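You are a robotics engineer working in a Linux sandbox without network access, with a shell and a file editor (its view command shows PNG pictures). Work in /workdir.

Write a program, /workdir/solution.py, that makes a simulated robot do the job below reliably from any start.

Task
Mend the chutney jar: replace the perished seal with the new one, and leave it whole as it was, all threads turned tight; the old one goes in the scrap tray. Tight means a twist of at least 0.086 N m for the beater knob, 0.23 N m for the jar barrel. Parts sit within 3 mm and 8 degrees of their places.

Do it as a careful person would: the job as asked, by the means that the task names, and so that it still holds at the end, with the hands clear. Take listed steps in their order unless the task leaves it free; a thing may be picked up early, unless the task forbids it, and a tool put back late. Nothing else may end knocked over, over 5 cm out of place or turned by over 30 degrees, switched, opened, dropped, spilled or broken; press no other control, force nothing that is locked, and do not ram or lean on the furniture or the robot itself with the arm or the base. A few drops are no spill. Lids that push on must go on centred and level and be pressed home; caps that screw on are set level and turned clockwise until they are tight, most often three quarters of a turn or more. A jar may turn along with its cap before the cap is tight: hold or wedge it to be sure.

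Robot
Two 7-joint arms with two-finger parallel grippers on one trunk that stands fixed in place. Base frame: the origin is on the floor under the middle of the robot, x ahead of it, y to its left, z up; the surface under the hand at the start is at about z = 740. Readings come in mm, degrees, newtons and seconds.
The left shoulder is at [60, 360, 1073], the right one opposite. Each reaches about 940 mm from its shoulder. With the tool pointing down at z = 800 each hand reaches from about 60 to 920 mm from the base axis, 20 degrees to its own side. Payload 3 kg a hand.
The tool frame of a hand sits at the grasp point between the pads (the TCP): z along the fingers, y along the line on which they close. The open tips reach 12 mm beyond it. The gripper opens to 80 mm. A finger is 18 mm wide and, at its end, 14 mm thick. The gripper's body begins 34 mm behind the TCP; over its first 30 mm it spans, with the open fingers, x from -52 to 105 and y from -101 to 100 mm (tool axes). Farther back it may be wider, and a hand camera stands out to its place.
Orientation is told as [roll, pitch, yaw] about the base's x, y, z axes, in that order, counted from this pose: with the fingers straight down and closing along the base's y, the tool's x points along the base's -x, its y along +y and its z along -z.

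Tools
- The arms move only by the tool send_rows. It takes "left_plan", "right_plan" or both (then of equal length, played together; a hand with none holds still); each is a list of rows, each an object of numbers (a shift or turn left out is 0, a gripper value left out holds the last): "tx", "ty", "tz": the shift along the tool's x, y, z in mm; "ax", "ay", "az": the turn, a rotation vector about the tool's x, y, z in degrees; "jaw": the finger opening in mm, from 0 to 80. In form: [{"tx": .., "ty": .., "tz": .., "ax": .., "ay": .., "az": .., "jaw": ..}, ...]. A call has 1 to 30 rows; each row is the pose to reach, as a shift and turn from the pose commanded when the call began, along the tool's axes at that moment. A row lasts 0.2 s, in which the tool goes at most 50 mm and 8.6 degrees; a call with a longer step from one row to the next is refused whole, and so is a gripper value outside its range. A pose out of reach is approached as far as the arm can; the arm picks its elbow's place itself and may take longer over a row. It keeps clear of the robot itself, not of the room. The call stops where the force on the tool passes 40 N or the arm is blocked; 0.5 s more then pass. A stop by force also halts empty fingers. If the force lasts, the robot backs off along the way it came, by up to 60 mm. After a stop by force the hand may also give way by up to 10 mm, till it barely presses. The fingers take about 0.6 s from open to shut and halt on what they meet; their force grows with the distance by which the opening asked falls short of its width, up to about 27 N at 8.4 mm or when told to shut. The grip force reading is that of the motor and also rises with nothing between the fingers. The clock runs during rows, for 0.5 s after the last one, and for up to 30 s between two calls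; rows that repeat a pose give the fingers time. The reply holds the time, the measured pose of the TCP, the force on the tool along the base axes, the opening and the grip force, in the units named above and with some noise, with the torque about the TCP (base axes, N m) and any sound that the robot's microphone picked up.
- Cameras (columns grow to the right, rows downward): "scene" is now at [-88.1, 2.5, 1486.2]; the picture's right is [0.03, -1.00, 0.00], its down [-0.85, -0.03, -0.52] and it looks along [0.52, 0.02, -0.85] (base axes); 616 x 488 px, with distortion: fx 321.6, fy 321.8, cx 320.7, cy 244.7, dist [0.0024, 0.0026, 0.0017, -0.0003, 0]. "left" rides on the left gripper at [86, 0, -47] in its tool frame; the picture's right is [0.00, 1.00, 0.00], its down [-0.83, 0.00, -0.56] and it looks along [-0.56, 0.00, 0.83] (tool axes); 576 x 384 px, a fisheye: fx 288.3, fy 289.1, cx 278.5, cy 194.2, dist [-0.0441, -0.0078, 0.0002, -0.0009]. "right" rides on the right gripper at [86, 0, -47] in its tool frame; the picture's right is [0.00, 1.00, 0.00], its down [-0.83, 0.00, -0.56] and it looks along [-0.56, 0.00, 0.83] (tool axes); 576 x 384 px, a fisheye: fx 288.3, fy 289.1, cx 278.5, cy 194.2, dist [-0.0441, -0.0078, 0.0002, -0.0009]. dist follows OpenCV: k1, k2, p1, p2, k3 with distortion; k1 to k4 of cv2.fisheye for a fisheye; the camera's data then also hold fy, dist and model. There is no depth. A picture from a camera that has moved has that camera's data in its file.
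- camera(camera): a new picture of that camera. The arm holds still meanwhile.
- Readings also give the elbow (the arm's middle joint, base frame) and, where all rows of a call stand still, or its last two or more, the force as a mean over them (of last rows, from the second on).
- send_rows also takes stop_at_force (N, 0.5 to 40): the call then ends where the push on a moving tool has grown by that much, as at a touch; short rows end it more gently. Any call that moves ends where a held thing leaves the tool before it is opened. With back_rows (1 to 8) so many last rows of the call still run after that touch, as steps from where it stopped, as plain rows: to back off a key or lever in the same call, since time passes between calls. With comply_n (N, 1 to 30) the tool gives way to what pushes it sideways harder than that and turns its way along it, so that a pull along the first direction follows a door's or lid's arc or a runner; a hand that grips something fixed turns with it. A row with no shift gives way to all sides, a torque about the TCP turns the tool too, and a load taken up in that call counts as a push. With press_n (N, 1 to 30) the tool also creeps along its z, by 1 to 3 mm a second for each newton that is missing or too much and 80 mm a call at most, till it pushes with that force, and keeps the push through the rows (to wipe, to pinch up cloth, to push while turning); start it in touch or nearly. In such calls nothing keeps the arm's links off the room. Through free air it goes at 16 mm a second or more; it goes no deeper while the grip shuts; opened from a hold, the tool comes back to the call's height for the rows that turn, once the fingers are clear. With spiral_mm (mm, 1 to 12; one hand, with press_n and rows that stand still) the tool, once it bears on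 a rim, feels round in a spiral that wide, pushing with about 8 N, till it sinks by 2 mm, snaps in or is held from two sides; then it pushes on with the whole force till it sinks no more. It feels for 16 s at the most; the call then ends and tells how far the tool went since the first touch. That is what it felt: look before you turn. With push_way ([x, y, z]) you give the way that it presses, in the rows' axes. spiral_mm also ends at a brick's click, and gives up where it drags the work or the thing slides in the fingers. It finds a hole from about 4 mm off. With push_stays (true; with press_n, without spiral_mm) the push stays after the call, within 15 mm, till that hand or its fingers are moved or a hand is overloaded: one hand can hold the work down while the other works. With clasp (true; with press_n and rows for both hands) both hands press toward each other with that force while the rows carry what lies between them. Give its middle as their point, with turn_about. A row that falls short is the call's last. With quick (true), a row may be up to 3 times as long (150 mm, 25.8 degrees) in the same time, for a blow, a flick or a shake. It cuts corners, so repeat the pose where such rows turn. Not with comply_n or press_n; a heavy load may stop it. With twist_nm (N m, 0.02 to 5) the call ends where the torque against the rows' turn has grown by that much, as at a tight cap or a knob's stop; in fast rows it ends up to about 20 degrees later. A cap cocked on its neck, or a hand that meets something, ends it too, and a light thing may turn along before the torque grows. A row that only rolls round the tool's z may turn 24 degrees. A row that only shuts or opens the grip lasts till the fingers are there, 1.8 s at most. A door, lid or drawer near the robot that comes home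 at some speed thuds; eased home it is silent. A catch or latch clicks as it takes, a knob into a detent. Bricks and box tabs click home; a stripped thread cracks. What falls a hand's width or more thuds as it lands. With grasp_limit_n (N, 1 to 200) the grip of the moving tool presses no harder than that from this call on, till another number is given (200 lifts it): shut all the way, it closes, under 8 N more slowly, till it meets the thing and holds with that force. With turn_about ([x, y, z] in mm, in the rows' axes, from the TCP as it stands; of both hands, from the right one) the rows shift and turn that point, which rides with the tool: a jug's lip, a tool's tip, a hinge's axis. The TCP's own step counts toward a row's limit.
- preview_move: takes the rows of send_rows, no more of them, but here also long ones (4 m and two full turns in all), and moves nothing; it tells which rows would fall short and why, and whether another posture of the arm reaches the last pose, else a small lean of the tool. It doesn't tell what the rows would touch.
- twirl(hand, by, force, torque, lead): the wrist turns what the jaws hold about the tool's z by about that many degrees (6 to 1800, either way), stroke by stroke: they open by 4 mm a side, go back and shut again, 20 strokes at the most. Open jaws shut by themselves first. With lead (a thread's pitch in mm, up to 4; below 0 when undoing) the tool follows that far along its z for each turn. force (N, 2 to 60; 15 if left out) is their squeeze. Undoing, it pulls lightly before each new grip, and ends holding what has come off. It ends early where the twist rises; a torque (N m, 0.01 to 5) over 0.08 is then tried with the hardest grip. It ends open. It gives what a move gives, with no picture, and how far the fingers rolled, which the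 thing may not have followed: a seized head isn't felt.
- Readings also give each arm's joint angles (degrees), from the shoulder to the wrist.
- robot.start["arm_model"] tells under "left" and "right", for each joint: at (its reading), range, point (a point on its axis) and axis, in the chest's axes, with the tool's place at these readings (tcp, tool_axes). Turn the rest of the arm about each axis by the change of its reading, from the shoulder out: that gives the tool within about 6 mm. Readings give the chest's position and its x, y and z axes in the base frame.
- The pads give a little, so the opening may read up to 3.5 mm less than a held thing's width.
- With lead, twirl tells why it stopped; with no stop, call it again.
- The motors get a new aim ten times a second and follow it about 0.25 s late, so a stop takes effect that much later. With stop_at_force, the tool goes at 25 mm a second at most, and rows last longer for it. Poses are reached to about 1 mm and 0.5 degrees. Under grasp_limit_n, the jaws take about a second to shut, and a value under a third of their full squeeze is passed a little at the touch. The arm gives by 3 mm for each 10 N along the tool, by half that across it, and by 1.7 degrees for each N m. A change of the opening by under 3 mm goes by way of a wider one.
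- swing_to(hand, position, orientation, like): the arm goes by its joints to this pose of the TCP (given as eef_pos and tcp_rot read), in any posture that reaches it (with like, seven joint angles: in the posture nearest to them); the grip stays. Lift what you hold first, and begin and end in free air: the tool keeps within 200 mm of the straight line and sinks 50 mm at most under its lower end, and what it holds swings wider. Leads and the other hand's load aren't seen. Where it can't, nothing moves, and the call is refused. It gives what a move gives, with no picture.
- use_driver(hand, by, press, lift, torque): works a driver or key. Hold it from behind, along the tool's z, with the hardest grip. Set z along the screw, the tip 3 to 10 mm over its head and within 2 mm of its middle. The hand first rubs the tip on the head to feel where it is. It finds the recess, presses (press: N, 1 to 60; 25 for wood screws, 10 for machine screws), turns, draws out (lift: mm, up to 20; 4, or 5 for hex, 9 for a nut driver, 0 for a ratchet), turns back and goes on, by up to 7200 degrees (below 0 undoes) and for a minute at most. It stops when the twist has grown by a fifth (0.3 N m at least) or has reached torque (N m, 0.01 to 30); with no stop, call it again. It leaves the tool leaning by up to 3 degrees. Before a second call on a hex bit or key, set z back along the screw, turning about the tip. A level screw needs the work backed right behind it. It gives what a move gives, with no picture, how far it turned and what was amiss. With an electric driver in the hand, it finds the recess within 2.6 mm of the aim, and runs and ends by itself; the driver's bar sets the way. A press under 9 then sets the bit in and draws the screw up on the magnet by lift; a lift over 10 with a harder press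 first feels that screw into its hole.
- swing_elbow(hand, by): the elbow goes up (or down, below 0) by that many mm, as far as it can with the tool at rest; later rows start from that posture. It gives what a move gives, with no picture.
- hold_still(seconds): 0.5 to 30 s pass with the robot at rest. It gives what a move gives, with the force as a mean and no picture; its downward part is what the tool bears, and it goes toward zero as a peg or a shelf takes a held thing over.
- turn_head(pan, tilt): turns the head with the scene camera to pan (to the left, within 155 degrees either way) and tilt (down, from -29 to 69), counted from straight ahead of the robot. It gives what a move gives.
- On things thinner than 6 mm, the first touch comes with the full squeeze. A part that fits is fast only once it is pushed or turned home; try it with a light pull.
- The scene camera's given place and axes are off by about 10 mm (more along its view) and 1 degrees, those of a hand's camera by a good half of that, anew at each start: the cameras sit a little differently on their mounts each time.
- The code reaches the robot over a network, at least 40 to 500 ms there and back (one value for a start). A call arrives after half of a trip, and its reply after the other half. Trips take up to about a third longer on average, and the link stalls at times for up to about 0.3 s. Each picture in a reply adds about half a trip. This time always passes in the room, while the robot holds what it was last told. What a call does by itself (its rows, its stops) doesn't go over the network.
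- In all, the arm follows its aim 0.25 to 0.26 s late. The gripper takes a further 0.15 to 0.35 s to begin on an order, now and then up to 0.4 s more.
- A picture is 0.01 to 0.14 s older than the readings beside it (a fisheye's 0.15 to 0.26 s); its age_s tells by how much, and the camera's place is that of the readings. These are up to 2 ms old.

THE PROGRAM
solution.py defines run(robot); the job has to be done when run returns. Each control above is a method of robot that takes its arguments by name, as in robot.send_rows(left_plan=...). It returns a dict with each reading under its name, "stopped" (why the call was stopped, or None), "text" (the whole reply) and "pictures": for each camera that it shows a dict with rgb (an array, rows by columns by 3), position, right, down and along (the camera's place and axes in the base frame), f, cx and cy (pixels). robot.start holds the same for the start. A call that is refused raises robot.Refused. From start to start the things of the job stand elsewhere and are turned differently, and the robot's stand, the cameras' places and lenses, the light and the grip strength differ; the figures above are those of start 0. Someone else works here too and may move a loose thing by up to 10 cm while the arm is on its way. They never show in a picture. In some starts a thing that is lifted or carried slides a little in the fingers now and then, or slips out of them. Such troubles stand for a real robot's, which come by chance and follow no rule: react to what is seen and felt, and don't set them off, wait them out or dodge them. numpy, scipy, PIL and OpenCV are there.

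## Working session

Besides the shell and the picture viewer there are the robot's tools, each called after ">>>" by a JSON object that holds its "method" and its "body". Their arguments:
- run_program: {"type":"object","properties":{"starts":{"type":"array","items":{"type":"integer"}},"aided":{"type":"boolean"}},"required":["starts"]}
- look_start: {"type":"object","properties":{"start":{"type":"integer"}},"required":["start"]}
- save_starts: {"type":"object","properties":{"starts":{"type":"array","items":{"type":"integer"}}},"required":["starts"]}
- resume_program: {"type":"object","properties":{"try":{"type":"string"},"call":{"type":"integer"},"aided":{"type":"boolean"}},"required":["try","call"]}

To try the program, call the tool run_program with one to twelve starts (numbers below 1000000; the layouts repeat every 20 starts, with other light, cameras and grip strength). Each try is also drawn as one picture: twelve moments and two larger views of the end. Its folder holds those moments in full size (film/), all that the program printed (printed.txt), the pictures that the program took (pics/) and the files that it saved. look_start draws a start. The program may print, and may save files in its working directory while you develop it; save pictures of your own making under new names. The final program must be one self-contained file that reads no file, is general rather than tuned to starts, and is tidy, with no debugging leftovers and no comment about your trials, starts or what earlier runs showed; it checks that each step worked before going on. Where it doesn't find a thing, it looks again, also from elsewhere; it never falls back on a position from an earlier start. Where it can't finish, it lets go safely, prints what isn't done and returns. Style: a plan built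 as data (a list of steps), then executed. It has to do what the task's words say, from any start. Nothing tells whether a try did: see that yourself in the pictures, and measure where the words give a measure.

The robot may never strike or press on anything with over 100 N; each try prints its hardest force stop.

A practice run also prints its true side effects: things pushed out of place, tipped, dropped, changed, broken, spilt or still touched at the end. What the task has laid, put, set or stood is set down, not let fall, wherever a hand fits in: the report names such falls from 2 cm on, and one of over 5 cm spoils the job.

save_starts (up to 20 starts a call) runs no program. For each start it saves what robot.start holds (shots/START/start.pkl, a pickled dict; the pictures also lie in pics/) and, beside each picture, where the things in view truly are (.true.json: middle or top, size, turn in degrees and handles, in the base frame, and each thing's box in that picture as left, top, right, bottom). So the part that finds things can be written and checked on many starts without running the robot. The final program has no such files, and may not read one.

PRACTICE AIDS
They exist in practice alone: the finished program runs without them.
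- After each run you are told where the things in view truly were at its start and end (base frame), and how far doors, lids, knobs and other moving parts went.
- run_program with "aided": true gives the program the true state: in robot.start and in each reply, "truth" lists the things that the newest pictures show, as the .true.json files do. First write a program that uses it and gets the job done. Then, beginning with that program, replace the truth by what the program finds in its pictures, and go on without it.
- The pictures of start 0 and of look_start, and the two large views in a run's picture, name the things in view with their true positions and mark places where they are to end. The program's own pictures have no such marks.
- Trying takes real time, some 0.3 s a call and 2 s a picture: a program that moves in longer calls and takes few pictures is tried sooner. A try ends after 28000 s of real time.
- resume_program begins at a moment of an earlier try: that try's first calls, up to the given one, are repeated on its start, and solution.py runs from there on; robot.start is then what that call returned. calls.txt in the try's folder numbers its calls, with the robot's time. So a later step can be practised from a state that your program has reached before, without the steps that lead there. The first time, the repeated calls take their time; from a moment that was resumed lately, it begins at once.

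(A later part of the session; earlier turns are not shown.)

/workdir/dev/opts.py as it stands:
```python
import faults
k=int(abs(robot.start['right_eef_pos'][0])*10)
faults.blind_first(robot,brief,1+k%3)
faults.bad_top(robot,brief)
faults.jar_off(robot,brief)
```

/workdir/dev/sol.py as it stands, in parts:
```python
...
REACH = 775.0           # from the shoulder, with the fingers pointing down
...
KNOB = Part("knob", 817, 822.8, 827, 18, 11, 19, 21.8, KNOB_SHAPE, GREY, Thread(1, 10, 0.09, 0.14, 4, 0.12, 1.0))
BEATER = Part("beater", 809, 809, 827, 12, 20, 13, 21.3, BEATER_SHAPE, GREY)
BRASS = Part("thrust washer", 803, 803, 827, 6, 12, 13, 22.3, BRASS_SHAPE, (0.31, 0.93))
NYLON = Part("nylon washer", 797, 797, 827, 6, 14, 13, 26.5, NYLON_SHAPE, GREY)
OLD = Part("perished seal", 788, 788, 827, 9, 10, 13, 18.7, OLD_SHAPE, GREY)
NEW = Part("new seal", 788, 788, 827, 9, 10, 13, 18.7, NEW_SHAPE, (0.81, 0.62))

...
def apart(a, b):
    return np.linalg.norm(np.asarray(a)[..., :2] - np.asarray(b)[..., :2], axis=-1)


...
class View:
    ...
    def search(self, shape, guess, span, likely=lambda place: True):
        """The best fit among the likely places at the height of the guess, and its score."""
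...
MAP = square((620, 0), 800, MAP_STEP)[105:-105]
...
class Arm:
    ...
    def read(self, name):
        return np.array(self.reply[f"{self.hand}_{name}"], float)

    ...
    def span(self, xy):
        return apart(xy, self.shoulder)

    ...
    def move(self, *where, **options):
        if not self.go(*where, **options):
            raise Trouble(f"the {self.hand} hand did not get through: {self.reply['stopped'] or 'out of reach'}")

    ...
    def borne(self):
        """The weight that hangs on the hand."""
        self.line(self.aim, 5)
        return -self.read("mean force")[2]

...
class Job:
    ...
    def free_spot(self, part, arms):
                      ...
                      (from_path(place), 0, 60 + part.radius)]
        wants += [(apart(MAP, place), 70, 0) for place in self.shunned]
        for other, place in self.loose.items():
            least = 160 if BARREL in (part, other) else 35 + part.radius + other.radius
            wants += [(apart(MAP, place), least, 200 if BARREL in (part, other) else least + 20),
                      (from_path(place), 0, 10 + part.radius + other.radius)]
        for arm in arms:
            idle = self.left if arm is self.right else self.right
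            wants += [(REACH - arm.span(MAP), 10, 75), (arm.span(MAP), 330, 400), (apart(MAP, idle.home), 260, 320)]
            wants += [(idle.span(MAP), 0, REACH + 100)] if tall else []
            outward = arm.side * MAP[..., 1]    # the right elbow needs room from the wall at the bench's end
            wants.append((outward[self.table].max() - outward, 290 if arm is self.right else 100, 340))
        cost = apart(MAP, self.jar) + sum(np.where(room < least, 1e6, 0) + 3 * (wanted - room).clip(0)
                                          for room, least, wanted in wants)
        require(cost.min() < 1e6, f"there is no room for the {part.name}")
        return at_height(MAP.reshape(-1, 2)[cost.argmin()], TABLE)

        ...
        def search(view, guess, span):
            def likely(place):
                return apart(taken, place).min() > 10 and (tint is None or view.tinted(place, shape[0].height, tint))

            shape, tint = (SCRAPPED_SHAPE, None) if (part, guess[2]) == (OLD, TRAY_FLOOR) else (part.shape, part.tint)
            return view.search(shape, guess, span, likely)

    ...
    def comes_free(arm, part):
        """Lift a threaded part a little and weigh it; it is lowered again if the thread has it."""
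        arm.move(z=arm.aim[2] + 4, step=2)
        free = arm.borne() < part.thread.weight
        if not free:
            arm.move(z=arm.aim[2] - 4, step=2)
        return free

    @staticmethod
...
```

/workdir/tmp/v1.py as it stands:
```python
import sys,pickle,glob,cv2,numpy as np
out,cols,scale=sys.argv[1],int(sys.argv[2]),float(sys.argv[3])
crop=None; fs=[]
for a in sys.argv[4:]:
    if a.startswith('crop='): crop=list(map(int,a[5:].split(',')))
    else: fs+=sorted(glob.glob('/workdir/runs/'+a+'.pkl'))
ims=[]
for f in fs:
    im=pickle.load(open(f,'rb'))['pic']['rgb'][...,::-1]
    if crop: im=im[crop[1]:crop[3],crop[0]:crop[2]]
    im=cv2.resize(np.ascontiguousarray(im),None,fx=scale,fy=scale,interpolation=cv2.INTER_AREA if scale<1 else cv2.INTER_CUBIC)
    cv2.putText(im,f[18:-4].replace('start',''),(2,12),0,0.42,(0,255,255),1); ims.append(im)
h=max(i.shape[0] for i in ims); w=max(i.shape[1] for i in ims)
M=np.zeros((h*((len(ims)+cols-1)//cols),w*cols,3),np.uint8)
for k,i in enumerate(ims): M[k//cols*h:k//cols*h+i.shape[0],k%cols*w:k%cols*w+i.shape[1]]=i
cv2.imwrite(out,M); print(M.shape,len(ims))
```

```bash
cd /workdir; n=$(grep -n "missed the thrust" runs/030_start4/log.txt | head -1 | cut -d: -f1); grep -o "hrust washer\[[^ ]*" runs/030_start4/log.txt | uniq| tr '\n' ' '; echo; sed -n $((n-1)),$((n+22))p runs/030_start4/log.txt | grep -v "TRUTH\|search" | sed 's/ F \[[^]]*\] Tz [-0-9.]*//' | cut -c1-170; echo == 18; n=$(grep -n "TOP barrel" runs/030_start18/log.txt | head -1 | cut -d: -f1); ./lg 030 18 $n,$((n+26)) 120 | grep -v search; echo == 5; n=$(grep -n "STOP.*40" runs/030_start5/log.txt | head -1 | cut -d: -f1); grep -n "STOP" runs/030_start5/log.txt | grep -v "stop_\|twist" | cut -c1-260
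```

```text
hrust washer[724,-49,806]y-55t0 hrust washer[724,-49,806]y-56t0 hrust washer[772,-171,743]y36t0 hrust washer[866,-156,743]y30t0 
347  r  t 678.6 p [772.4,-170.8,753.3] r [-0.2,-0.1,90.2] w 0.0 30.7 e [378,-335,1153] j [-1,62,22,74,-26,49,-63]
>>>   the fingers missed the thrust washer
348  r  t 680.1 p [772.4,-170.8,753.3] r [-0.2,-0.1,90.2] w 43.7 0.0 e [378,-335,1153] j [-1,62,22,74,-26,49,-63]
349  l  t 681.6 p [380.0,560.1,1080.0] r [0.1,0.1,-0.1] w 44.4 0.0 e [-25,320,1386] j [-29,-31,-3,148,-2,63,-30]
350  r  t 683.7 p [771.8,-171.2,805.3] r [-0.2,-0.1,90.2] w 43.7 0.1 e [366,-342,1186] j [-3,56,24,76,-25,52,-63]
351 camera right thrust
   FOUND thrust washer [ 865.19 -155.74  740.  ]
352  r  t 687.0 p [771.9,-171.3,855.7] r [-0.2,-0.1,90.2] w 43.7 0.0 e [356,-343,1214] j [-4,52,27,78,-25,56,-63]
353  r  t 688.8 p [772.2,-170.5,855.9] r [-0.2,-0.2,-0.3] w 43.7 0.0 e [345,-309,1220] j [7,48,10,78,-10,54,20]
354  r  t 690.6 p [841.7,-158.8,856.3] r [-0.1,0.0,22.6] w 43.7 0.1 e [373,-281,1070] j [11,76,13,27,-13,77,-6] REACH
>>>   the right hand did not get through: out of reach
355  r  t 691.7 p [841.7,-158.9,856.4] r [-0.2,0.0,22.5] w 43.7 0.0 e [379,-280,1071] j [11,76,13,27,-13,77,-6]
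356  l  t 692.8 p [380.1,560.0,1080.0] r [0.1,0.1,-0.1] w 44.4 0.0 e [-25,320,1386] j [-29,-31,-3,148,-2,63,-30]
357  r  t 694.5 p [811.9,-169.1,856.6] r [-0.2,-0.1,90.6] w 43.7 0.0 e [370,-324,1170] j [1,60,23,61,-22,63,-68]
358  r  t 696.6 p [811.4,-169.8,800.7] r [-0.1,-0.2,90.0] w 43.7 0.1 e [379,-321,1138] j [2,65,21,59,-22,59,-67]
359 camera right thrust
== 18
   TOP barrel 0.6000000000000227
695  r  [589.1,-62.8,899.4] r [0.3,0.0,0.0] F [0.8,-0.5,0.2] w 0.1 16.4
696  r  [602.0,-31.4,898.4] r [0.2,0.0,0.5] F [0.0,-0.3,-0.2] w 0.1 16.6
697  r  [600.5,-31.0,923.7] r [0.3,0.0,0.5] F [0.0,-0.4,0.0] w 0.1 16.5
698 camera right jar
   FOUND jar [598.01 -31.97 781.1 ]
699  r  [598.0,-31.9,923.4] r [0.3,0.1,-45.9] F [-0.2,1.2,0.8] w 0.1 17.0
700  r  [597.7,-31.8,923.7] r [0.3,0.1,-45.3] F [0.2,0.0,-0.1] w 79.9 0.1
701  r {stop_: 5} [596.4,-32.2,856.5] r [0.3,0.1,-45.3] F [0.1,-0.2,-0.3] w 79.9 0.0
702  r {stop_: 5} [596.9,-33.0,852.9] r [0.3,0.1,-45.3] F [-0.8,0.1,-1.0] w 79.9 0.0
703  r  [598.4,-31.8,853.0] r [0.0,-0.3,-45.3] F [-0.4,-0.6,0.4] w 79.9 0.0
704  r  [598.7,-31.8,852.9] r [-0.1,-0.3,-45.3] F [0.1,0.9,0.0] w 67.0 21.1
705  r  [598.6,-31.6,853.1] r [0.0,-0.2,-38.2] F [0.7,2.9,0.4] Tz -0.36 w 67.0 20.8
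706  r  [599.2,-31.0,855.8] r [-0.2,-0.2,-155.3] F [0.4,-0.6,3.8] w 67.0 21.1
707  r  [598.8,-31.1,855.3] r [0.1,0.2,-155.3] F [0.5,1.3,-0.2] w 80.0 0.1
708  r  [599.6,-32.1,854.8] r [0.2,0.0,-46.0] F [0.2,-0.4,-0.3] w 80.0 0.1
709  r  [597.6,-31.7,856.7] r [-0.5,-0.1,-45.5] F [0.5,0.0,0.5] w 80.0 0.0
710  r  [598.1,-31.5,856.8] r [-0.6,0.0,-45.5] F [0.6,0.4,0.2] w 67.7 21.1
711  r  [597.9,-31.2,856.9] r [-0.5,0.0,-37.2] F [0.1,-1.5,3.1] w 67.7 21.1
712  r  [598.8,-31.3,859.8] r [-0.1,-0.1,-154.9] F [1.4,-0.1,3.7] w 67.7 20.6
713  r  [598.1,-31.3,860.2] r [0.1,0.1,-155.0] F [1.9,-0.1,-1.6] w 67.7 21.5
714  r  [598.1,-31.3,860.2] r [0.1,0.0,-155.1] F [1.4,-0.3,-2.3] w 67.7 20.8
715  r {stop_: 8} [598.0,-32.1,863.9] r [0.0,0.0,-155.1] F [-0.3,0.4,-3.5] w 67.7 21.3
   SPOT barrel [ 820. -320.  740.]
716  r  [596.7,-33.1,922.8] r [0.0,-0.2,-155.2] F [0.4,0.2,-3.6] w 67.7 20.3
== 5
```

```bash
cd /workdir && grep -n "STOP" runs/030_start5/log.txt | grep -v "STOP row [0-9]* *j" | sed 's/ e \[[-0-9,]*\]//; s/ j \[[-0-9,]*\]//' | cut -c1-250 | head; grep -i "force" runs/030_start5/calls.txt | head -5; python3 - <<'EOF'
import re,glob
for d in sorted(glob.glob('/workdir/runs/0[23][0-9]_*/log.txt')):
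    best=(0,'')
    for l in open(d):
        m=re.search(r' F \[(.*?)\]',l)
        if m:
            f=sum(float(x)**2 for x in m[1].split(','))**.5
            if f>best[0]: best=(f,l)
    if best[0]>20: print(d[14:25],round(best[0]),best[1][:110])
EOF
```

```text
434:353  r {stop_: 5} t 647.9 p [496.5,-139.3,752.3] r [0.1,-0.2,2.0] F [0.0,0.1,1.0] Tz 0.01 w 53.8 0.0 STOP row 3 the force on the tool passed its limit at 40 N (the readings are from after the stop)
523:432  r {twist: 0.09} t 797.2 p [641.6,-43.4,836.0] r [0.3,0.0,39.6] F [-0.7,2.2,-0.1] Tz -0.07 w 22.1 27.1 STOP row 15 the torque grew by the amount asked
687:584  r {twist: 0.09} t 1073.6 p [642.2,-42.6,836.2] r [0.0,0.0,36.7] F [-1.5,0.7,1.2] Tz -0.03 w 21.9 26.6 STOP row 15 the torque grew by the amount asked
743:631  r {twist: 0.17} t 1160.0 p [641.4,-42.2,849.6] r [0.1,-0.1,176.0] F [-0.7,0.6,0.1] Tz -0.11 w 67.4 26.7 STOP row 4 the torque grew by the amount asked
842:717  r {twist: 0.17} t 1319.2 p [640.5,-42.4,850.2] r [0.1,0.0,178.8] F [-0.5,1.6,-0.3] Tz -0.13 w 67.8 27.1 STOP row 4 the torque grew by the amount asked
```

```bash
cd /workdir && ./lg 030 5 426,440 150; grep -o "wire beater\[[^ ]*" runs/030_start5/log.txt | uniq| tr '\n' ' '; python3 tmp/v1.py tmp/m.png 1 1.5 crop=140,100,440,384 030_start5/34[5-9]*beater 030_start5/350*beater; python3 - <<'EOF'
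import re,glob,numpy as np
z=[]
for d in sorted(glob.glob('/workdir/runs/0[23][0-9]_*/log.txt')):
    L=open(d).read().split('\n')
    for i,l in enumerate(L):
        if 'FOUND' in l and ' 740.' in l and 'lid' not in l and 'barrel' not in l and 'knob' not in l:
            zs=[float(m[1]) for x in L[i+1:i+9] if (m:=re.search(r' p \[[^,]*,[^,]*,([\d.]+)\]',x))]
            if zs and min(zs)<760: z.append(min(zs))
print(len(z),np.percentile(z,[0,1,5,25,50,95]))
EOF
```

```text
347  r  [494.5,-139.6,856.3] r [0.3,-0.4,-0.2] F [-0.3,-0.7,0.1] w 38.2 0.1
348  r  [495.2,-139.4,806.2] r [0.1,-0.2,-0.2] F [0.0,0.0,1.0] w 38.2 0.0
349 camera right beater
   search 8 [ 496.32 -139.55  740.  ] 0.84
   FOUND beater [ 496.32 -139.55  740.  ]
350  r  [495.1,-139.4,806.3] r [0.1,-0.2,-0.2] F [-0.2,-1.1,-0.1] w 54.3 0.1
351  r  [496.1,-139.0,806.4] r [0.1,-0.2,2.1] F [0.3,0.6,0.2] w 54.3 0.1
352  r {stop_: 5} [496.8,-139.3,755.9] r [0.1,-0.2,2.0] F [-0.4,0.8,0.8] w 54.3 0.1
353  r {stop_: 5} [496.5,-139.3,752.3] r [0.1,-0.2,2.0] F [0.0,0.1,1.0] w 53.8 0.0 STOP row 3 the force on the tool passed its limit at 40 N (the read
354  r  [496.6,-139.4,752.3] r [0.1,-0.2,2.0] F [-0.4,0.6,-0.1] w 21.6 27.2
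355  r {stop_: 8} [496.5,-139.4,764.9] r [0.1,-0.2,2.0] F [-0.4,-0.4,-0.8] w 21.6 26.2
356  r  [496.8,-139.4,849.5] r [0.1,-0.1,2.0] F [0.0,0.0,-0.8] w 21.6 26.9
357  r  [642.0,-43.8,848.2] r [0.1,-0.1,52.0] F [0.1,0.4,0.2] w 21.6 27.0
358  r  [641.9,-43.9,853.4] r [0.1,-0.2,51.9] F [-0.2,0.4,-0.5] w 21.6 27.2
359 camera right jar_held
wire beater[641,-42,815]y-87t0 wire beater[496,-139,746]y-135t0 wire beater[642,-43,815]y-83t0 wire beater[642,-42,815]y-79t0 wire beater[641,-43,815]y-81t0 wire beater[640,-42,815]y-80t0 wire beater[641,-43,815]y-83t0 (426, 450, 3) 1
207 [752.1  752.2  752.3  752.4  752.6  753.37]
```

```bash
cd /workdir && python3 - <<'EOF'
import re,glob,numpy as np,collections
C=collections.defaultdict(list)
for d in sorted(glob.glob('/workdir/runs/0[123][0-9]_*/log.txt')):
    L=open(d).read().split('\n')
    for i,l in enumerate(L):
        if 'FOUND' in l and ' 740.' in l and 'lid' not in l and 'barrel' not in l and 'knob' not in l:
            for x in L[i+1:i+12]:
                m=re.search(r' p \[[^,]*,[^,]*,([\d.]+)\].* F \[[^,]*,[^,]*,([-\d.]+)\].* w ([\d.]+) ([\d.]+)',x)
                if m and float(m[1])<755:
                    C[l.split()[1],'closed' if float(m[4])>10 else 'open'].append((float(m[1]),float(m[2]),'STOP' in x))
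for k,v in sorted(C.items()):
    v=np.array(v); print(k,len(v),'stops',v[:,2].sum(),'F>2.5:',(v[:,1]>2.5).sum(),'maxF',v[:,1].max(),'z',np.percentile(v[:,0],[0,5,50,95]), 'z at F>2.5',v[v[:,1]>2.5,0][:8])
EOF
```

```text
('beater', 'closed') 81 stops 1.0 F>2.5: 1 maxF 2.7 z [752.2 752.4 752.9 753.7] z at F>2.5 [753.3]
('beater', 'open') 187 stops 2.0 F>2.5: 0 maxF 2.2 z [752.2 752.4 752.9 753.8] z at F>2.5 []
('new', 'closed') 27 stops 2.0 F>2.5: 0 maxF 2.4 z [752.2  752.26 752.9  753.77] z at F>2.5 []
('new', 'open') 72 stops 0.0 F>2.5: 0 maxF 1.5 z [752.3 752.3 753.1 753.9] z at F>2.5 []
('nylon', 'closed') 80 stops 4.0 F>2.5: 0 maxF 2.0 z [752.1 752.2 752.9 753.6] z at F>2.5 []
('nylon', 'open') 194 stops 2.0 F>2.5: 1 maxF 3.0 z [752.1 752.3 753.  753.9] z at F>2.5 [752.4]
('perished', 'closed') 25 stops 1.0 F>2.5: 0 maxF 1.3 z [752.3  752.32 753.   753.4 ] z at F>2.5 []
('perished', 'open') 67 stops 0.0 F>2.5: 0 maxF 2.3 z [752.3  752.3  753.   753.94] z at F>2.5 []
('thrust', 'closed') 86 stops 5.0 F>2.5: 0 maxF 1.7 z [752.2   752.4   752.9   753.675] z at F>2.5 []
('thrust', 'open') 199 stops 1.0 F>2.5: 0 maxF 1.9 z [752.1  752.39 753.   753.81] z at F>2.5 []
```

```bash
cd /workdir && rm dev/opts.py && python3 - <<'EOF'
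s=open('dev/sol.py').read()
def rep(a,b):
    global s
    assert s.count(a)==1,(s.count(a),a)
    s=s.replace(a,b)
rep('12, 20, 13, 21.3','12, 20, 14, 21.3')
rep('6, 12, 13, 22.3','6, 12, 13.5, 22.3')
rep('6, 14, 13, 26.5','6, 14, 13.5, 26.5')
rep('9, 10, 13, 18.7, OLD','9, 10, 14, 18.7, OLD')
rep('9, 10, 13, 18.7, NEW','9, 10, 14, 18.7, NEW')
rep('''        """Lift a threaded part a little and weigh it; it is lowered again if the thread has it."""
        arm.move(z=arm.aim[2] + 4, step=2)
        free = arm.borne() < part.thread.weight
        if not free:
            arm.move(z=arm.aim[2] - 4, step=2)
        return free
''','''        """Lift a threaded part little by little and weigh it; it is lowered again if the thread has it."""
        start = arm.aim[2]
        for lift in (4, 7):
            arm.move(z=start + lift, step=2)
            if arm.borne() > part.thread.weight:
                arm.move(z=start, step=2)
                return False
        return True
''')
rep('''            wants += [(REACH - arm.span(MAP), 10, 75), (arm.span(MAP), 330, 400), (apart(MAP, idle.home), 260, 320)]
''','''            wants += [(REACH - arm.span(MAP), 10, 85)] * 4
            wants += [(arm.span(MAP), 330, 400), (apart(MAP, idle.home), 260, 320)]
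''')
open('dev/sol.py','w').write(s)
EOF
cat tmp/park.py | head -50; python3 tmp/park.py | tail -22
```

```text
import sys; sys.path.insert(0,'/workdir/dev')
import pickle,glob,json,numpy as np,cv2
from sol import *
import sol
class R: pass
tiles=[]
for n in range(20):
    st=pickle.load(open(f'/workdir/shots/{n}/start.pkl','rb')); r=R(); r.start=st
    f=sorted(glob.glob(f'/workdir/runs/0*_start{n}/003_.pkl'))
    pic=pickle.load(open(f[-1],'rb'))['pic'] if f else st['pictures']['scene']
    if pic['rgb'].shape[1]!=616: pic=st['pictures']['scene']; f=[]
    j=Job(r); v=View(pic,(640,0)); j.table,j.leaflet=map_table(v); jar,tray,board=map_things(v,j.table)
    if jar is None or tray is None or board is None: print(n,'unseen'); continue
    j.jar,j.tray,j.board=jar,at_height(tray,TRAY_FLOOR),board
    if j.right.span(jar)>max(750,j.left.span(jar)): j.arms=[j.left,j.right]
    j.loose[NEW]=at_height(board,SPARE_SEAT); a=j.arms[0]; out=[]
    img=np.zeros(MAP.shape[:2]+(3,),np.uint8); img[j.table]=90; img[j.leaflet]=255; img[(a.span(MAP)<REACH)&j.table]=130
    def draw(p,r,c): cv2.circle(img,tuple(int(x) for x in ((p[:2]-MAP[0,0])/MAP_STEP)[::-1]),int(r/MAP_STEP),c,-1)
    draw(jar,64,(255,100,0)); draw(tray,55,(0,0,255)); draw(board,50,(0,160,200))
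    for p in (LID,BARREL,KNOB,BEATER,BRASS,NYLON,OLD,NEW):
        j.on_jar.pop(p,None); users={a}
        if p is OLD:
            if a.reaches(tray): continue
            users=set(j.arms)
        if p is NEW:
            j.loose.pop(OLD,None)
            if any(x.reaches(board) and x.reaches(jar) for x in j.arms): continue
            users=set(j.arms); del j.loose[NEW]
        try: s=j.free_spot(p,users)
        except Trouble as e: out.append(str(e)); continue
        j.loose[p]=s; draw(s,p.radius,{LID:(255,200,0),BARREL:(255,0,255),OLD:(0,0,0),NEW:(0,100,255)}.get(p,(0,255,0)))
        out.append(f'{p.name[:3]} {apart(s,jar):.0f}'+(f'/{apart(s,j.loose[BARREL]):.0f}' if BARREL in j.loose and p is not BARREL else ''))
    print(n,a.hand[0],'' if f else '*',' '.join(out))
    t=cv2.resize(img[::-1,::-1],None,fx=0.75,fy=0.75); t=np.ascontiguousarray(t); cv2.putText(t,str(n),(5,20),0,0.6,(255,255,255)); tiles.append(t)
while len(tiles)%5: tiles.append(tiles[0]*0)
cv2.imwrite('/workdir/tmp/park.png',np.vstack([np.hstack(tiles[i:i+5]) for i in range(0,len(tiles),5)]))
0 r  lid 165 bar 320 kno 144/444 bea 192/214 thr 151/177 nyl 221/521
1 r  lid 157 bar 392 kno 133/483 bea 143/250 thr 137/302 nyl 218/326
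2 r  lid 159 bar 349 kno 135/334 bea 182/421 thr 192/297 nyl 209/377 new 260/480
3 r  lid 175 bar 331 kno 164/200 bea 143/369 thr 144/281 nyl 134/197
4 r  lid 156 bar 324 kno 139/201 bea 141/276 thr 186/201 nyl 240/457 new 185/334
5 r  lid 179 bar 366 kno 181/212 bea 158/296 thr 162/385 nyl 148/219
6 r  lid 196 bar 354 kno 135/480 bea 140/244 thr 179/200 nyl 136/451
7 l  lid 173 bar 412 kno 181/516 bea 168/385 thr 174/456 nyl 137/281 per 226/572
8 r  lid 185 bar 309 kno 161/466 bea 259/200 thr 145/424 nyl 134/339
9 r  lid 156 bar 378 kno 132/285 bea 147/256 thr 155/224 nyl 136/365
10 r  lid 167 bar 182 kno 131/220 bea 257/407 thr 147/327 nyl 300/463
11 r  lid 173 bar 381 kno 181/221 bea 153/304 thr 151/388 nyl 181/200
12 l  lid 156 bar 352 kno 133/444 bea 236/553 thr 136/302 nyl 134/296
13 r  lid 188 bar 450 kno 131/327 bea 144/564 thr 169/286 nyl 244/233
14 r  lid 184 bar 320 kno 183/503 bea 186/480 thr 176/425 nyl 160/244
15 r  lid 184 bar 404 kno 234/330 bea 204/205 thr 142/533 nyl 134/516
16 r  lid 156 bar 321 kno 132/396 bea 146/294 thr 140/447 nyl 156/206
17 l  lid 155 bar 420 kno 132/306 bea 141/443 thr 138/518 nyl 201/530 per 144/378
18 r  lid 156 bar 344 kno 142/205 bea 181/283 thr 132/414 nyl 134/259
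19 r  lid 179 bar 392 kno 176/537 bea 238/303 thr 149/470 nyl 145/328
```

View /workdir/tmp/park.png

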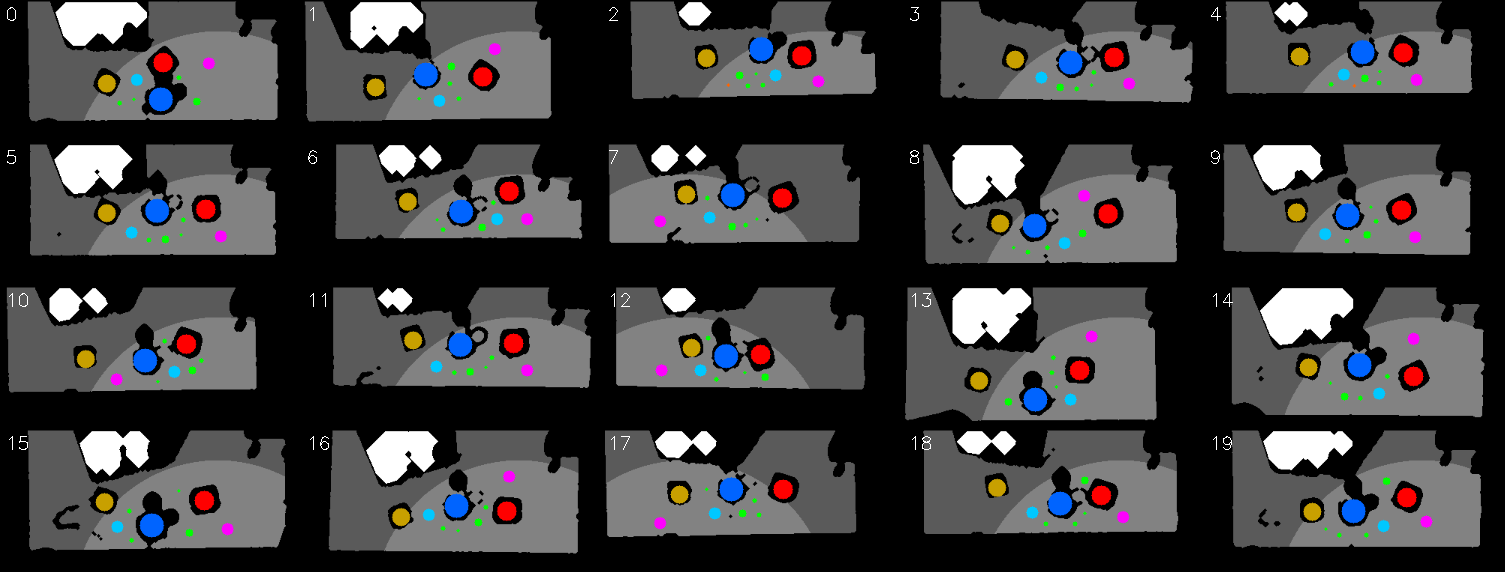

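```bash
cd /workdir && ls dev && cat solution.py && sed -n 1,330p dev/sol.py
```

```text
__pycache__
arm.py
data.py
faults.py
launch.py
launcher_stub.py
log.py
mech.py
run_mech.py
slips.py
sol.py
sol_v1.py
sol_v2.py
sol_v3.py
sol_v4.py
vis.py
vis2.py
import sys
sys.path.insert(0,'/workdir/dev')
from launch import run
"""Mend the chutney jar: take it apart, change the seal and build it up again.

Lengths are in mm, angles in degrees, forces in N and twists in N m, all in the base frame.
The job itself is PLAN, at the end of this file.
"""
import re
from collections import namedtuple

import cv2
import numpy as np
from scipy import ndimage
from scipy.optimize import least_squares, minimize
from scipy.spatial.transform import Rotation

# ---------------------------------------------------------------- the things

TABLE = 740.0
TRAY_FLOOR, TRAY_RIM = 744.0, 762.0
SPARE_SEAT = 756.0      # underside of the new seal on its peg
HOLDER_PLATE, HOLDER_RIM = 754.0, 768.0
FOOT_RING, FOOT_TOP = 778.4, 787.0
SPINDLE_STEP = 816.0    # where its thread ends and the thicker shaft begins
REACH = 775.0           # from the shoulder, with the fingers pointing down
FINGER_TIP = 12.0       # beyond the grasp point
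STROKE = 250.0          # of the wrist

# An arc that shows in pictures of a round thing.  Its ends are counted from the side that faces
# the camera; the sign tells whether the colour channel rises (+1) or falls (-1) outward.
Edge = namedtuple("Edge", "radius height first last channel sign")
CHANNELS = {"blue": (-0.5, -0.5, 1), "warm": (1, 0, -1), "red": (1, -1, 0), "light": (0.33, 0.33, 0.33)}


def washer(radius, height, far, near):
    return Edge(radius, height, 90, 270, *far), Edge(radius, 0, -80, 80, *near), Edge(3.27, height, 0, 350, "light", 1)


LID_RING = Edge(29.1, 12.4, -135, 135, "blue", 1)
LID_SHAPE = LID_RING, Edge(35.2, 10.1, -135, 135, "blue", -1)
BARREL_SHAPE = Edge(34.0, 88, 0, 355, "light", -1), Edge(32.3, 88, 0, 355, "light", 1)
NEAR_RIM_SHAPE = Edge(34.0, 88, -95, 95, "light", -1), Edge(32.3, 88, -95, 95, "light", 1)
KNOB_SHAPE = (Edge(10.1, 16.2, 90, 270, "light", 1), Edge(8.3, 0.5, -45, 45, "light", 1),
              Edge(11, 7.2, 55, 90, "light", 1), Edge(11, 7.2, -90, -55, "light", 1))
BEATER_SHAPE = Edge(8.7, 8, 0, 355, "light", -1), Edge(3.27, 8, 0, 350, "light", 1)
BRASS_SHAPE = washer(11.2, 6, ("warm", -1), ("warm", -1))
NYLON_SHAPE = Edge(13.3, 6, 0, 355, "light", -1), Edge(3.27, 6, 0, 350, "light", 1)
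NEW_SHAPE = washer(9.5, 9, ("red", -1), ("red", -1))
OLD_SHAPE = washer(9.5, 9, ("warm", -1), ("light", 1))
SCRAPPED_SHAPE = washer(9.5, 9, ("red", 1), ("red", 1))
FOOT_SHAPE = (Edge(30.0, 1.6, -75, 75, "blue", 1),
              Edge(29.7, 8, 85, 125, "blue", 1), Edge(29.7, 8, -125, -85, "blue", 1),
              Edge(35.5, -1, 60, 115, "blue", -1), Edge(35.5, -1, -115, -60, "blue", -1))

# lead: mm a turn; strokes: to come off; snug: the twist that ends the running down;
# tight: the twist aimed for, in steps of creep degrees; enough: the least that is accepted;
# weight: with more than that on the hand, the jar's foot hangs on the part.
Thread = namedtuple("Thread", "lead strokes snug tight creep enough weight")

# Heights of the underside: seat in the whole jar, rest when only set on, rim when it has missed its way in.
# grip: height of the grasp point over the underside; width: the opening that a good hold reads;
# tint: the logarithms of red over green and of green over blue, relative to the table.
Part = namedtuple("Part", "name seat rest rim height radius grip width shape tint thread", defaults=[None, None])
GREY = 0.1, 0.0
LID = Part("lid", 859, 860.5, 866, 39, 35, 33, 20.8, LID_SHAPE)
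BARREL = Part("barrel", 778, 784, 788, 88, 34, 72, 67.2, BARREL_SHAPE, None, Thread(4, 3, 0.17, 0.38, 2, 0.30, 2.2))
KNOB = Part("knob", 817, 822.8, 827, 18, 11, 19, 21.8, KNOB_SHAPE, GREY, Thread(1, 10, 0.09, 0.14, 4, 0.12, 1.0))
BEATER = Part("beater", 809, 809, 827, 12, 20, 14, 21.3, BEATER_SHAPE, GREY)
BRASS = Part("thrust washer", 803, 803, 827, 6, 12, 13.5, 22.3, BRASS_SHAPE, (0.31, 0.93))
NYLON = Part("nylon washer", 797, 797, 827, 6, 14, 13.5, 26.5, NYLON_SHAPE, GREY)
OLD = Part("perished seal", 788, 788, 827, 9, 10, 14, 18.7, OLD_SHAPE, GREY)
NEW = Part("new seal", 788, 788, 827, 9, 10, 14, 18.7, NEW_SHAPE, (0.81, 0.62))


class Trouble(Exception):
    """A step did not work out."""


def require(condition, complaint):
    if not condition:
        raise Trouble(complaint)


def apart(a, b):
    return np.linalg.norm(np.asarray(a)[..., :2] - np.asarray(b)[..., :2], axis=-1)


def heading(angle):
    return np.stack([np.cos(np.radians(angle)), np.sin(np.radians(angle))], -1)


def square(centre, span, step):
    ticks = np.arange(-span, span + step / 2, step)
    return np.stack(np.meshgrid(ticks, ticks, indexing="ij"), -1) + np.asarray(centre)[:2]


def nudges(*radii):
    """Small shifts to all sides, ring by ring."""
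    return [radius * heading(angle + 30 * ring) for ring, radius in enumerate(radii) for angle in (0, 180, 60, 240, 120, 300)]


def at_height(xy, z):
    xy = np.asarray(xy)[..., :2]
    return np.concatenate([xy, np.full(xy.shape[:-1] + (1,), float(z))], -1)


# ---------------------------------------------------------------- seeing

class View:
    """A picture, in colours relative to the table around a place; mount corrects the camera's pose."""

    def __init__(self, picture, around, mount=np.zeros(6)):
        self.picture, self.mount, self.gradients = picture, mount, {}
        self.axes = np.array([picture["right"], picture["down"], picture["along"]], float)
        self.rgb = picture["rgb"].astype(np.float32)
        table = self.flat(square(around, 150, 10), TABLE)
        self.rgb /= np.median(table[table.max(-1) > 8], 0)

    @property
    def eye(self):
        return self.picture["position"] + self.mount[:3] @ self.axes

    def pixel(self, place):
        return np.linalg.norm(self.eye - place) / self.picture["f"]

    def local(self, points, mount):
        turn = Rotation.from_rotvec(mount[3:], degrees=True).as_matrix()
        return ((points - self.picture["position"]) @ self.axes.T - mount[:3]) @ turn

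    def project(self, points):
        x, y, z = np.moveaxis(self.local(points, self.mount), -1, 0)
        lens, k = self.picture, self.picture["dist"]
        if lens.get("model") == "fisheye":
            off = np.hypot(x, y) + 1e-9
            angle = np.arctan2(off, z)
            scale = angle * np.polyval([*k[3::-1], 1], angle ** 2) / off
            u, v, seen = x * scale, y * scale, angle < 1.0
        else:
            x, y = x / np.maximum(z, 1), y / np.maximum(z, 1)
            off = x * x + y * y
            scale = np.polyval([k[4], k[1], k[0], 1], off)
            u = x * scale + 2 * k[2] * x * y + k[3] * (off + 2 * x * x)
            v = y * scale + 2 * k[3] * x * y + k[2] * (off + 2 * y * y)
            seen = off < 3
        pixels = np.stack([lens["f"] * u + lens["cx"], lens["fy"] * v + lens["cy"]], -1)
        return np.where(seen[..., None], pixels, -99)

    def flat(self, grid, z):
        """The colours at a level grid of points."""
        return cv2.remap(self.rgb, self.project(at_height(grid, z)).astype(np.float32), None, cv2.INTER_LINEAR)

    def tones(self, grid, z):
        """The logarithms of red, green and blue there."""
        return np.moveaxis(np.log((self.flat(grid, z) + 0.06) / 1.06), -1, 0)

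    def slopes(self, channel, blur):
        if (channel, blur) not in self.gradients:
            plane = cv2.GaussianBlur(self.rgb @ np.float32(CHANNELS[channel]), (0, 0), blur)
            shade = cv2.GaussianBlur(self.rgb.mean(-1), (0, 0), 12).clip(0.3, 1.5)
            self.gradients[channel, blur] = [g * 2.5 * np.hypot(blur, 1) / shade for g in np.gradient(plane)]
        return self.gradients[channel, blur]

    def votes(self, edge, centres, blur, spacing, soft):
        """How well the picture follows an edge, point by point, for each of the centres."""
        angles = np.linspace(edge.first, edge.last, max(3, int((edge.last - edge.first) / spacing)))
        angles = angles + np.degrees(np.arctan2(*(self.eye - centres).T[1::-1]))[:, None]
        pixels = self.project(centres[:, None] + at_height(edge.radius * heading(angles), edge.height))
        along = np.gradient(pixels, axis=1)
        along /= np.linalg.norm(along, axis=-1, keepdims=True) + 1e-9
        down, right = (ndimage.map_coordinates(g, pixels.T[::-1], order=1).T for g in self.slopes(edge.channel, blur))
        return edge.sign * (down * along[..., 0] - right * along[..., 1]) / (np.hypot(down, right) + soft)

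    def match(self, shape, centres, blur=0.8, spacing=6, soft=0.15):
        return np.hstack([self.votes(edge, centres, blur, spacing, soft) for edge in shape]).mean(1)

    def refine(self, shape, place, free=2):
        """The best fit nearby and its score; with free=3 the height is fitted too."""
        def shifted(shift):
            return (place + np.r_[shift, np.zeros(3 - free)])[None]

        simplex = np.vstack([np.zeros(free), np.eye(free) * self.pixel(place)])
        fit = minimize(lambda shift: -self.match(shape, shifted(shift), spacing=3, soft=0.5)[0], simplex[0],
                       method="Nelder-Mead", options=dict(initial_simplex=simplex, xatol=0.02, fatol=1e-4))
        return shifted(fit.x)[0], self.match(shape, shifted(fit.x))[0]

    def tinted(self, place, height, tint):
        r, g, b = np.median(self.tones(place[:2] + 6.2 * heading([range(0, 360, 15)]), place[2] + height), (1, 2))
        return apart((r - g, g - b), tint) < 0.35

    def search(self, shape, guess, span, likely=lambda place: True):
        """The best fit among the likely places at the height of the guess, and its score."""
        centres = at_height(square(guess, span, 2 * self.pixel(guess)), guess[2])
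        score = self.match(shape, centres.reshape(-1, 3), blur=1.5, spacing=20).reshape(centres.shape[:2])
        peaks = score == ndimage.maximum_filter(score, 9)
        best = centres[peaks][np.argsort(-score[peaks])[:1 + span // 20]]
        hits = [self.refine(shape, place) for place in best if likely(place)]
        return max(hits, key=lambda hit: hit[1], default=(guess, 0))


def trusted(hit, shape, span):
    """The place of a fit, or None.  A weak fit counts only after a wide search; large shapes are harder to mistake."""
    place, score = hit
    return place if score > (0.6 if span < 20 else 0.36 if shape[0].radius > 20 else 0.55) else None


MAP_STEP = 4
MAP = square((620, 0), 800, MAP_STEP)[105:-105]


def map_table(view):
    """From the scene camera: masks of the bare table and of the upright leaflet."""
    tones = ndimage.gaussian_filter(view.tones(MAP, TABLE), (0, 1, 1))
    light = tones.mean(0)
    tint = np.linalg.norm(tones - light, axis=0)
    slope = np.sqrt(sum(g ** 2 for g in np.gradient(tones, axis=(1, 2))).mean(0))
    plain = ndimage.binary_opening((slope < 0.035) & (tint < 0.1) & (light > -0.9) & (light < 0.5), iterations=2)
    patches, _ = ndimage.label(plain)
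    middle = plain & (abs(MAP[..., 0] - 680) < 120) & (abs(MAP[..., 1]) < 420)
    table = ndimage.binary_closing(np.isin(patches, np.flatnonzero(np.bincount(patches[middle]) > 150)), iterations=2)
    require(table.any(), "the table is not in view")
    white = (light > 0.4) & (tint < 0.25) & (MAP[..., 0] > 550) & (abs(MAP[..., 1]) < 540)
    return table, ndimage.binary_opening(ndimage.binary_closing(white, iterations=3), iterations=13)


def map_things(view, table):
    """From the scene camera: the rough places of the jar, the tray and the spares board, None where unseen."""
    def blue(z, radius=0, angles=(0,)):
        rings = [view.tones(MAP + radius * heading(angle), z) for angle in angles]
        return np.mean([(b - (r + g) / 2).clip(0, 0.5) / 0.5 for r, g, b in rings], 0)

    def peak(score, least):
        score = ndimage.gaussian_filter(score * inside, 1)
        return MAP.reshape(-1, 2)[score.argmax()] if score.max() > least else None

    outline = cv2.convexHull(np.argwhere(table)[:, ::-1].astype(np.int32))
    inside = cv2.fillConvexPoly(np.zeros(table.shape, np.uint8), outline, 1)
    around = range(0, 360, 30)
    jar = (blue(890) + 2 * blue(869, 32, around) + blue(778, 35, (140, 160, 180, 200, 220))) / 4 - blue(869, 55, around)
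    r, g, b = view.tones(MAP, 754)
    red = (r - g > 0.7) & (g - b < 0.2)
    tan = (r - g > 0.15) & (g - b > 0.2) & (g > -0.9)
    return peak(jar, 0.55), *(peak(ndimage.gaussian_filter(mask * 1.0, 8), 0.45) for mask in (red, tan))


def spot_tray(view, guess, span):
    """The middle of the red tray, and how well its size fits."""
    grid = square(guess, span + 90, 2)
    r, g, b = view.tones(grid, TRAY_RIM)
    patches, count = ndimage.label(ndimage.binary_closing((r - g > 0.6) & (g - b < 0.3), iterations=2))
    if not count:
        return guess, 0
    middle, sides, _ = cv2.minAreaRect(grid[patches == 1 + np.bincount(patches.ravel())[1:].argmax()].astype(np.float32))
    return at_height(middle, guess[2]), 1 - abs(np.sort(sides) - (90, 110)).max() / 50


def beater_angle(view, place):
    """The direction of the beater's four arms, from 0 to 90."""
    rays = place[:2] + np.arange(11, 19, 0.5)[:, None, None] * heading(np.arange(360))
    light = ndimage.gaussian_filter1d(view.tones(rays, place[2] + 4).mean(0), 2, mode="wrap")
    across = abs(np.roll(light, 1, 1) - np.roll(light, -1, 1)).mean(0)
    return np.log(ndimage.gaussian_filter1d(across, 8, mode="wrap") + 1e-4).reshape(4, 90).sum(0).argmax()


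def sight_lid(view, guess, span):
    """The lid as an uncalibrated camera sees it: the distance is searched too."""
    ray = (guess - view.eye) / (guess - view.eye)[2]
    return max((view.search(LID_SHAPE, guess + ray * rise, span) for rise in range(-28, 29, 4)), key=lambda hit: hit[1])


def fit_mount(views, lid):
    """How a hand camera sits, from views of the lid on the jar.  Gives the mount, the lid's place and the misfit."""
    def misfit(x):
        terms = [x[:6] / (5, 5, 12, 0.8, 0.8, 0.8)]
        for view, seen in zip(views, rings):
            error = view.local(at_height(x[6:], LID.seat) + up, x[:6]) - seen
            ray, far = seen / np.linalg.norm(seen), np.linalg.norm(seen) / 130
            terms += [(error - (error @ ray) * ray) / (0.1 * far), [(error @ ray) / (0.5 * far ** 2)]]
        return np.concatenate(terms)

    up = np.array([0, 0, LID_RING.height])
    places, mount = [sight_lid(view, lid, 35)[0] for view in views], np.zeros(6)
    for _ in range(2):
        rings = [view.local(view.refine([LID_RING], place, 3)[0] + up, mount) for view, place in zip(views, places)]
        fit = least_squares(misfit, np.r_[mount, lid[:2]])
        mount, lid = fit.x[:6], at_height(fit.x[6:], LID.seat)
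        places = [lid] * len(views)
        for view in views:
            view.mount = mount
    return mount, lid, fit.cost


# ---------------------------------------------------------------- moving

UPRIGHT = [0, 0, 0, 120, 0, 60, 0]          # joint angles with the elbow up
SIDEWAYS = [-15, 55, 42, 110, 105, 45, 10]  # the left arm's, with the fingers level


def tool_axes(pose):
    return Rotation.from_euler("xyz", pose[3:], degrees=True).as_matrix() * [-1, 1, -1]


def opening(part):
    return min(80, 2 * part.radius + 14) if part is not LID else 44


class Arm:
    """One arm.  Poses are x, y, z, roll, pitch, yaw; rows count from the commanded one, which aim tracks."""

    def __init__(self, robot, hand, home):
        self.robot, self.hand, self.reply = robot, hand, robot.start
        self.side = 1 if hand == "left" else -1
        self.shoulder = np.array([60.0, 360.0 * self.side])
        self.home = np.array([*home, 1080.0, 0, 0, 0])
        self.mount, self.holds, self.lost = np.zeros(6), None, None
        self.off_centre = 0.0   # of the hold, across the line on which the fingers close
        self.aim = np.r_[self.read("eef_pos"), self.read("tcp_rot")]

    def read(self, name):
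        return np.array(self.reply[f"{self.hand}_{name}"], float)

    @property
    def pose(self):
        pose = np.r_[self.read("eef_pos"), self.read("tcp_rot")]
        pose[5] += 360 * round((self.aim[5] - pose[5]) / 360)
        return pose

    @property
    def width(self):
        return float(self.read("gripper_width"))

    @property
    def sideways(self):
```

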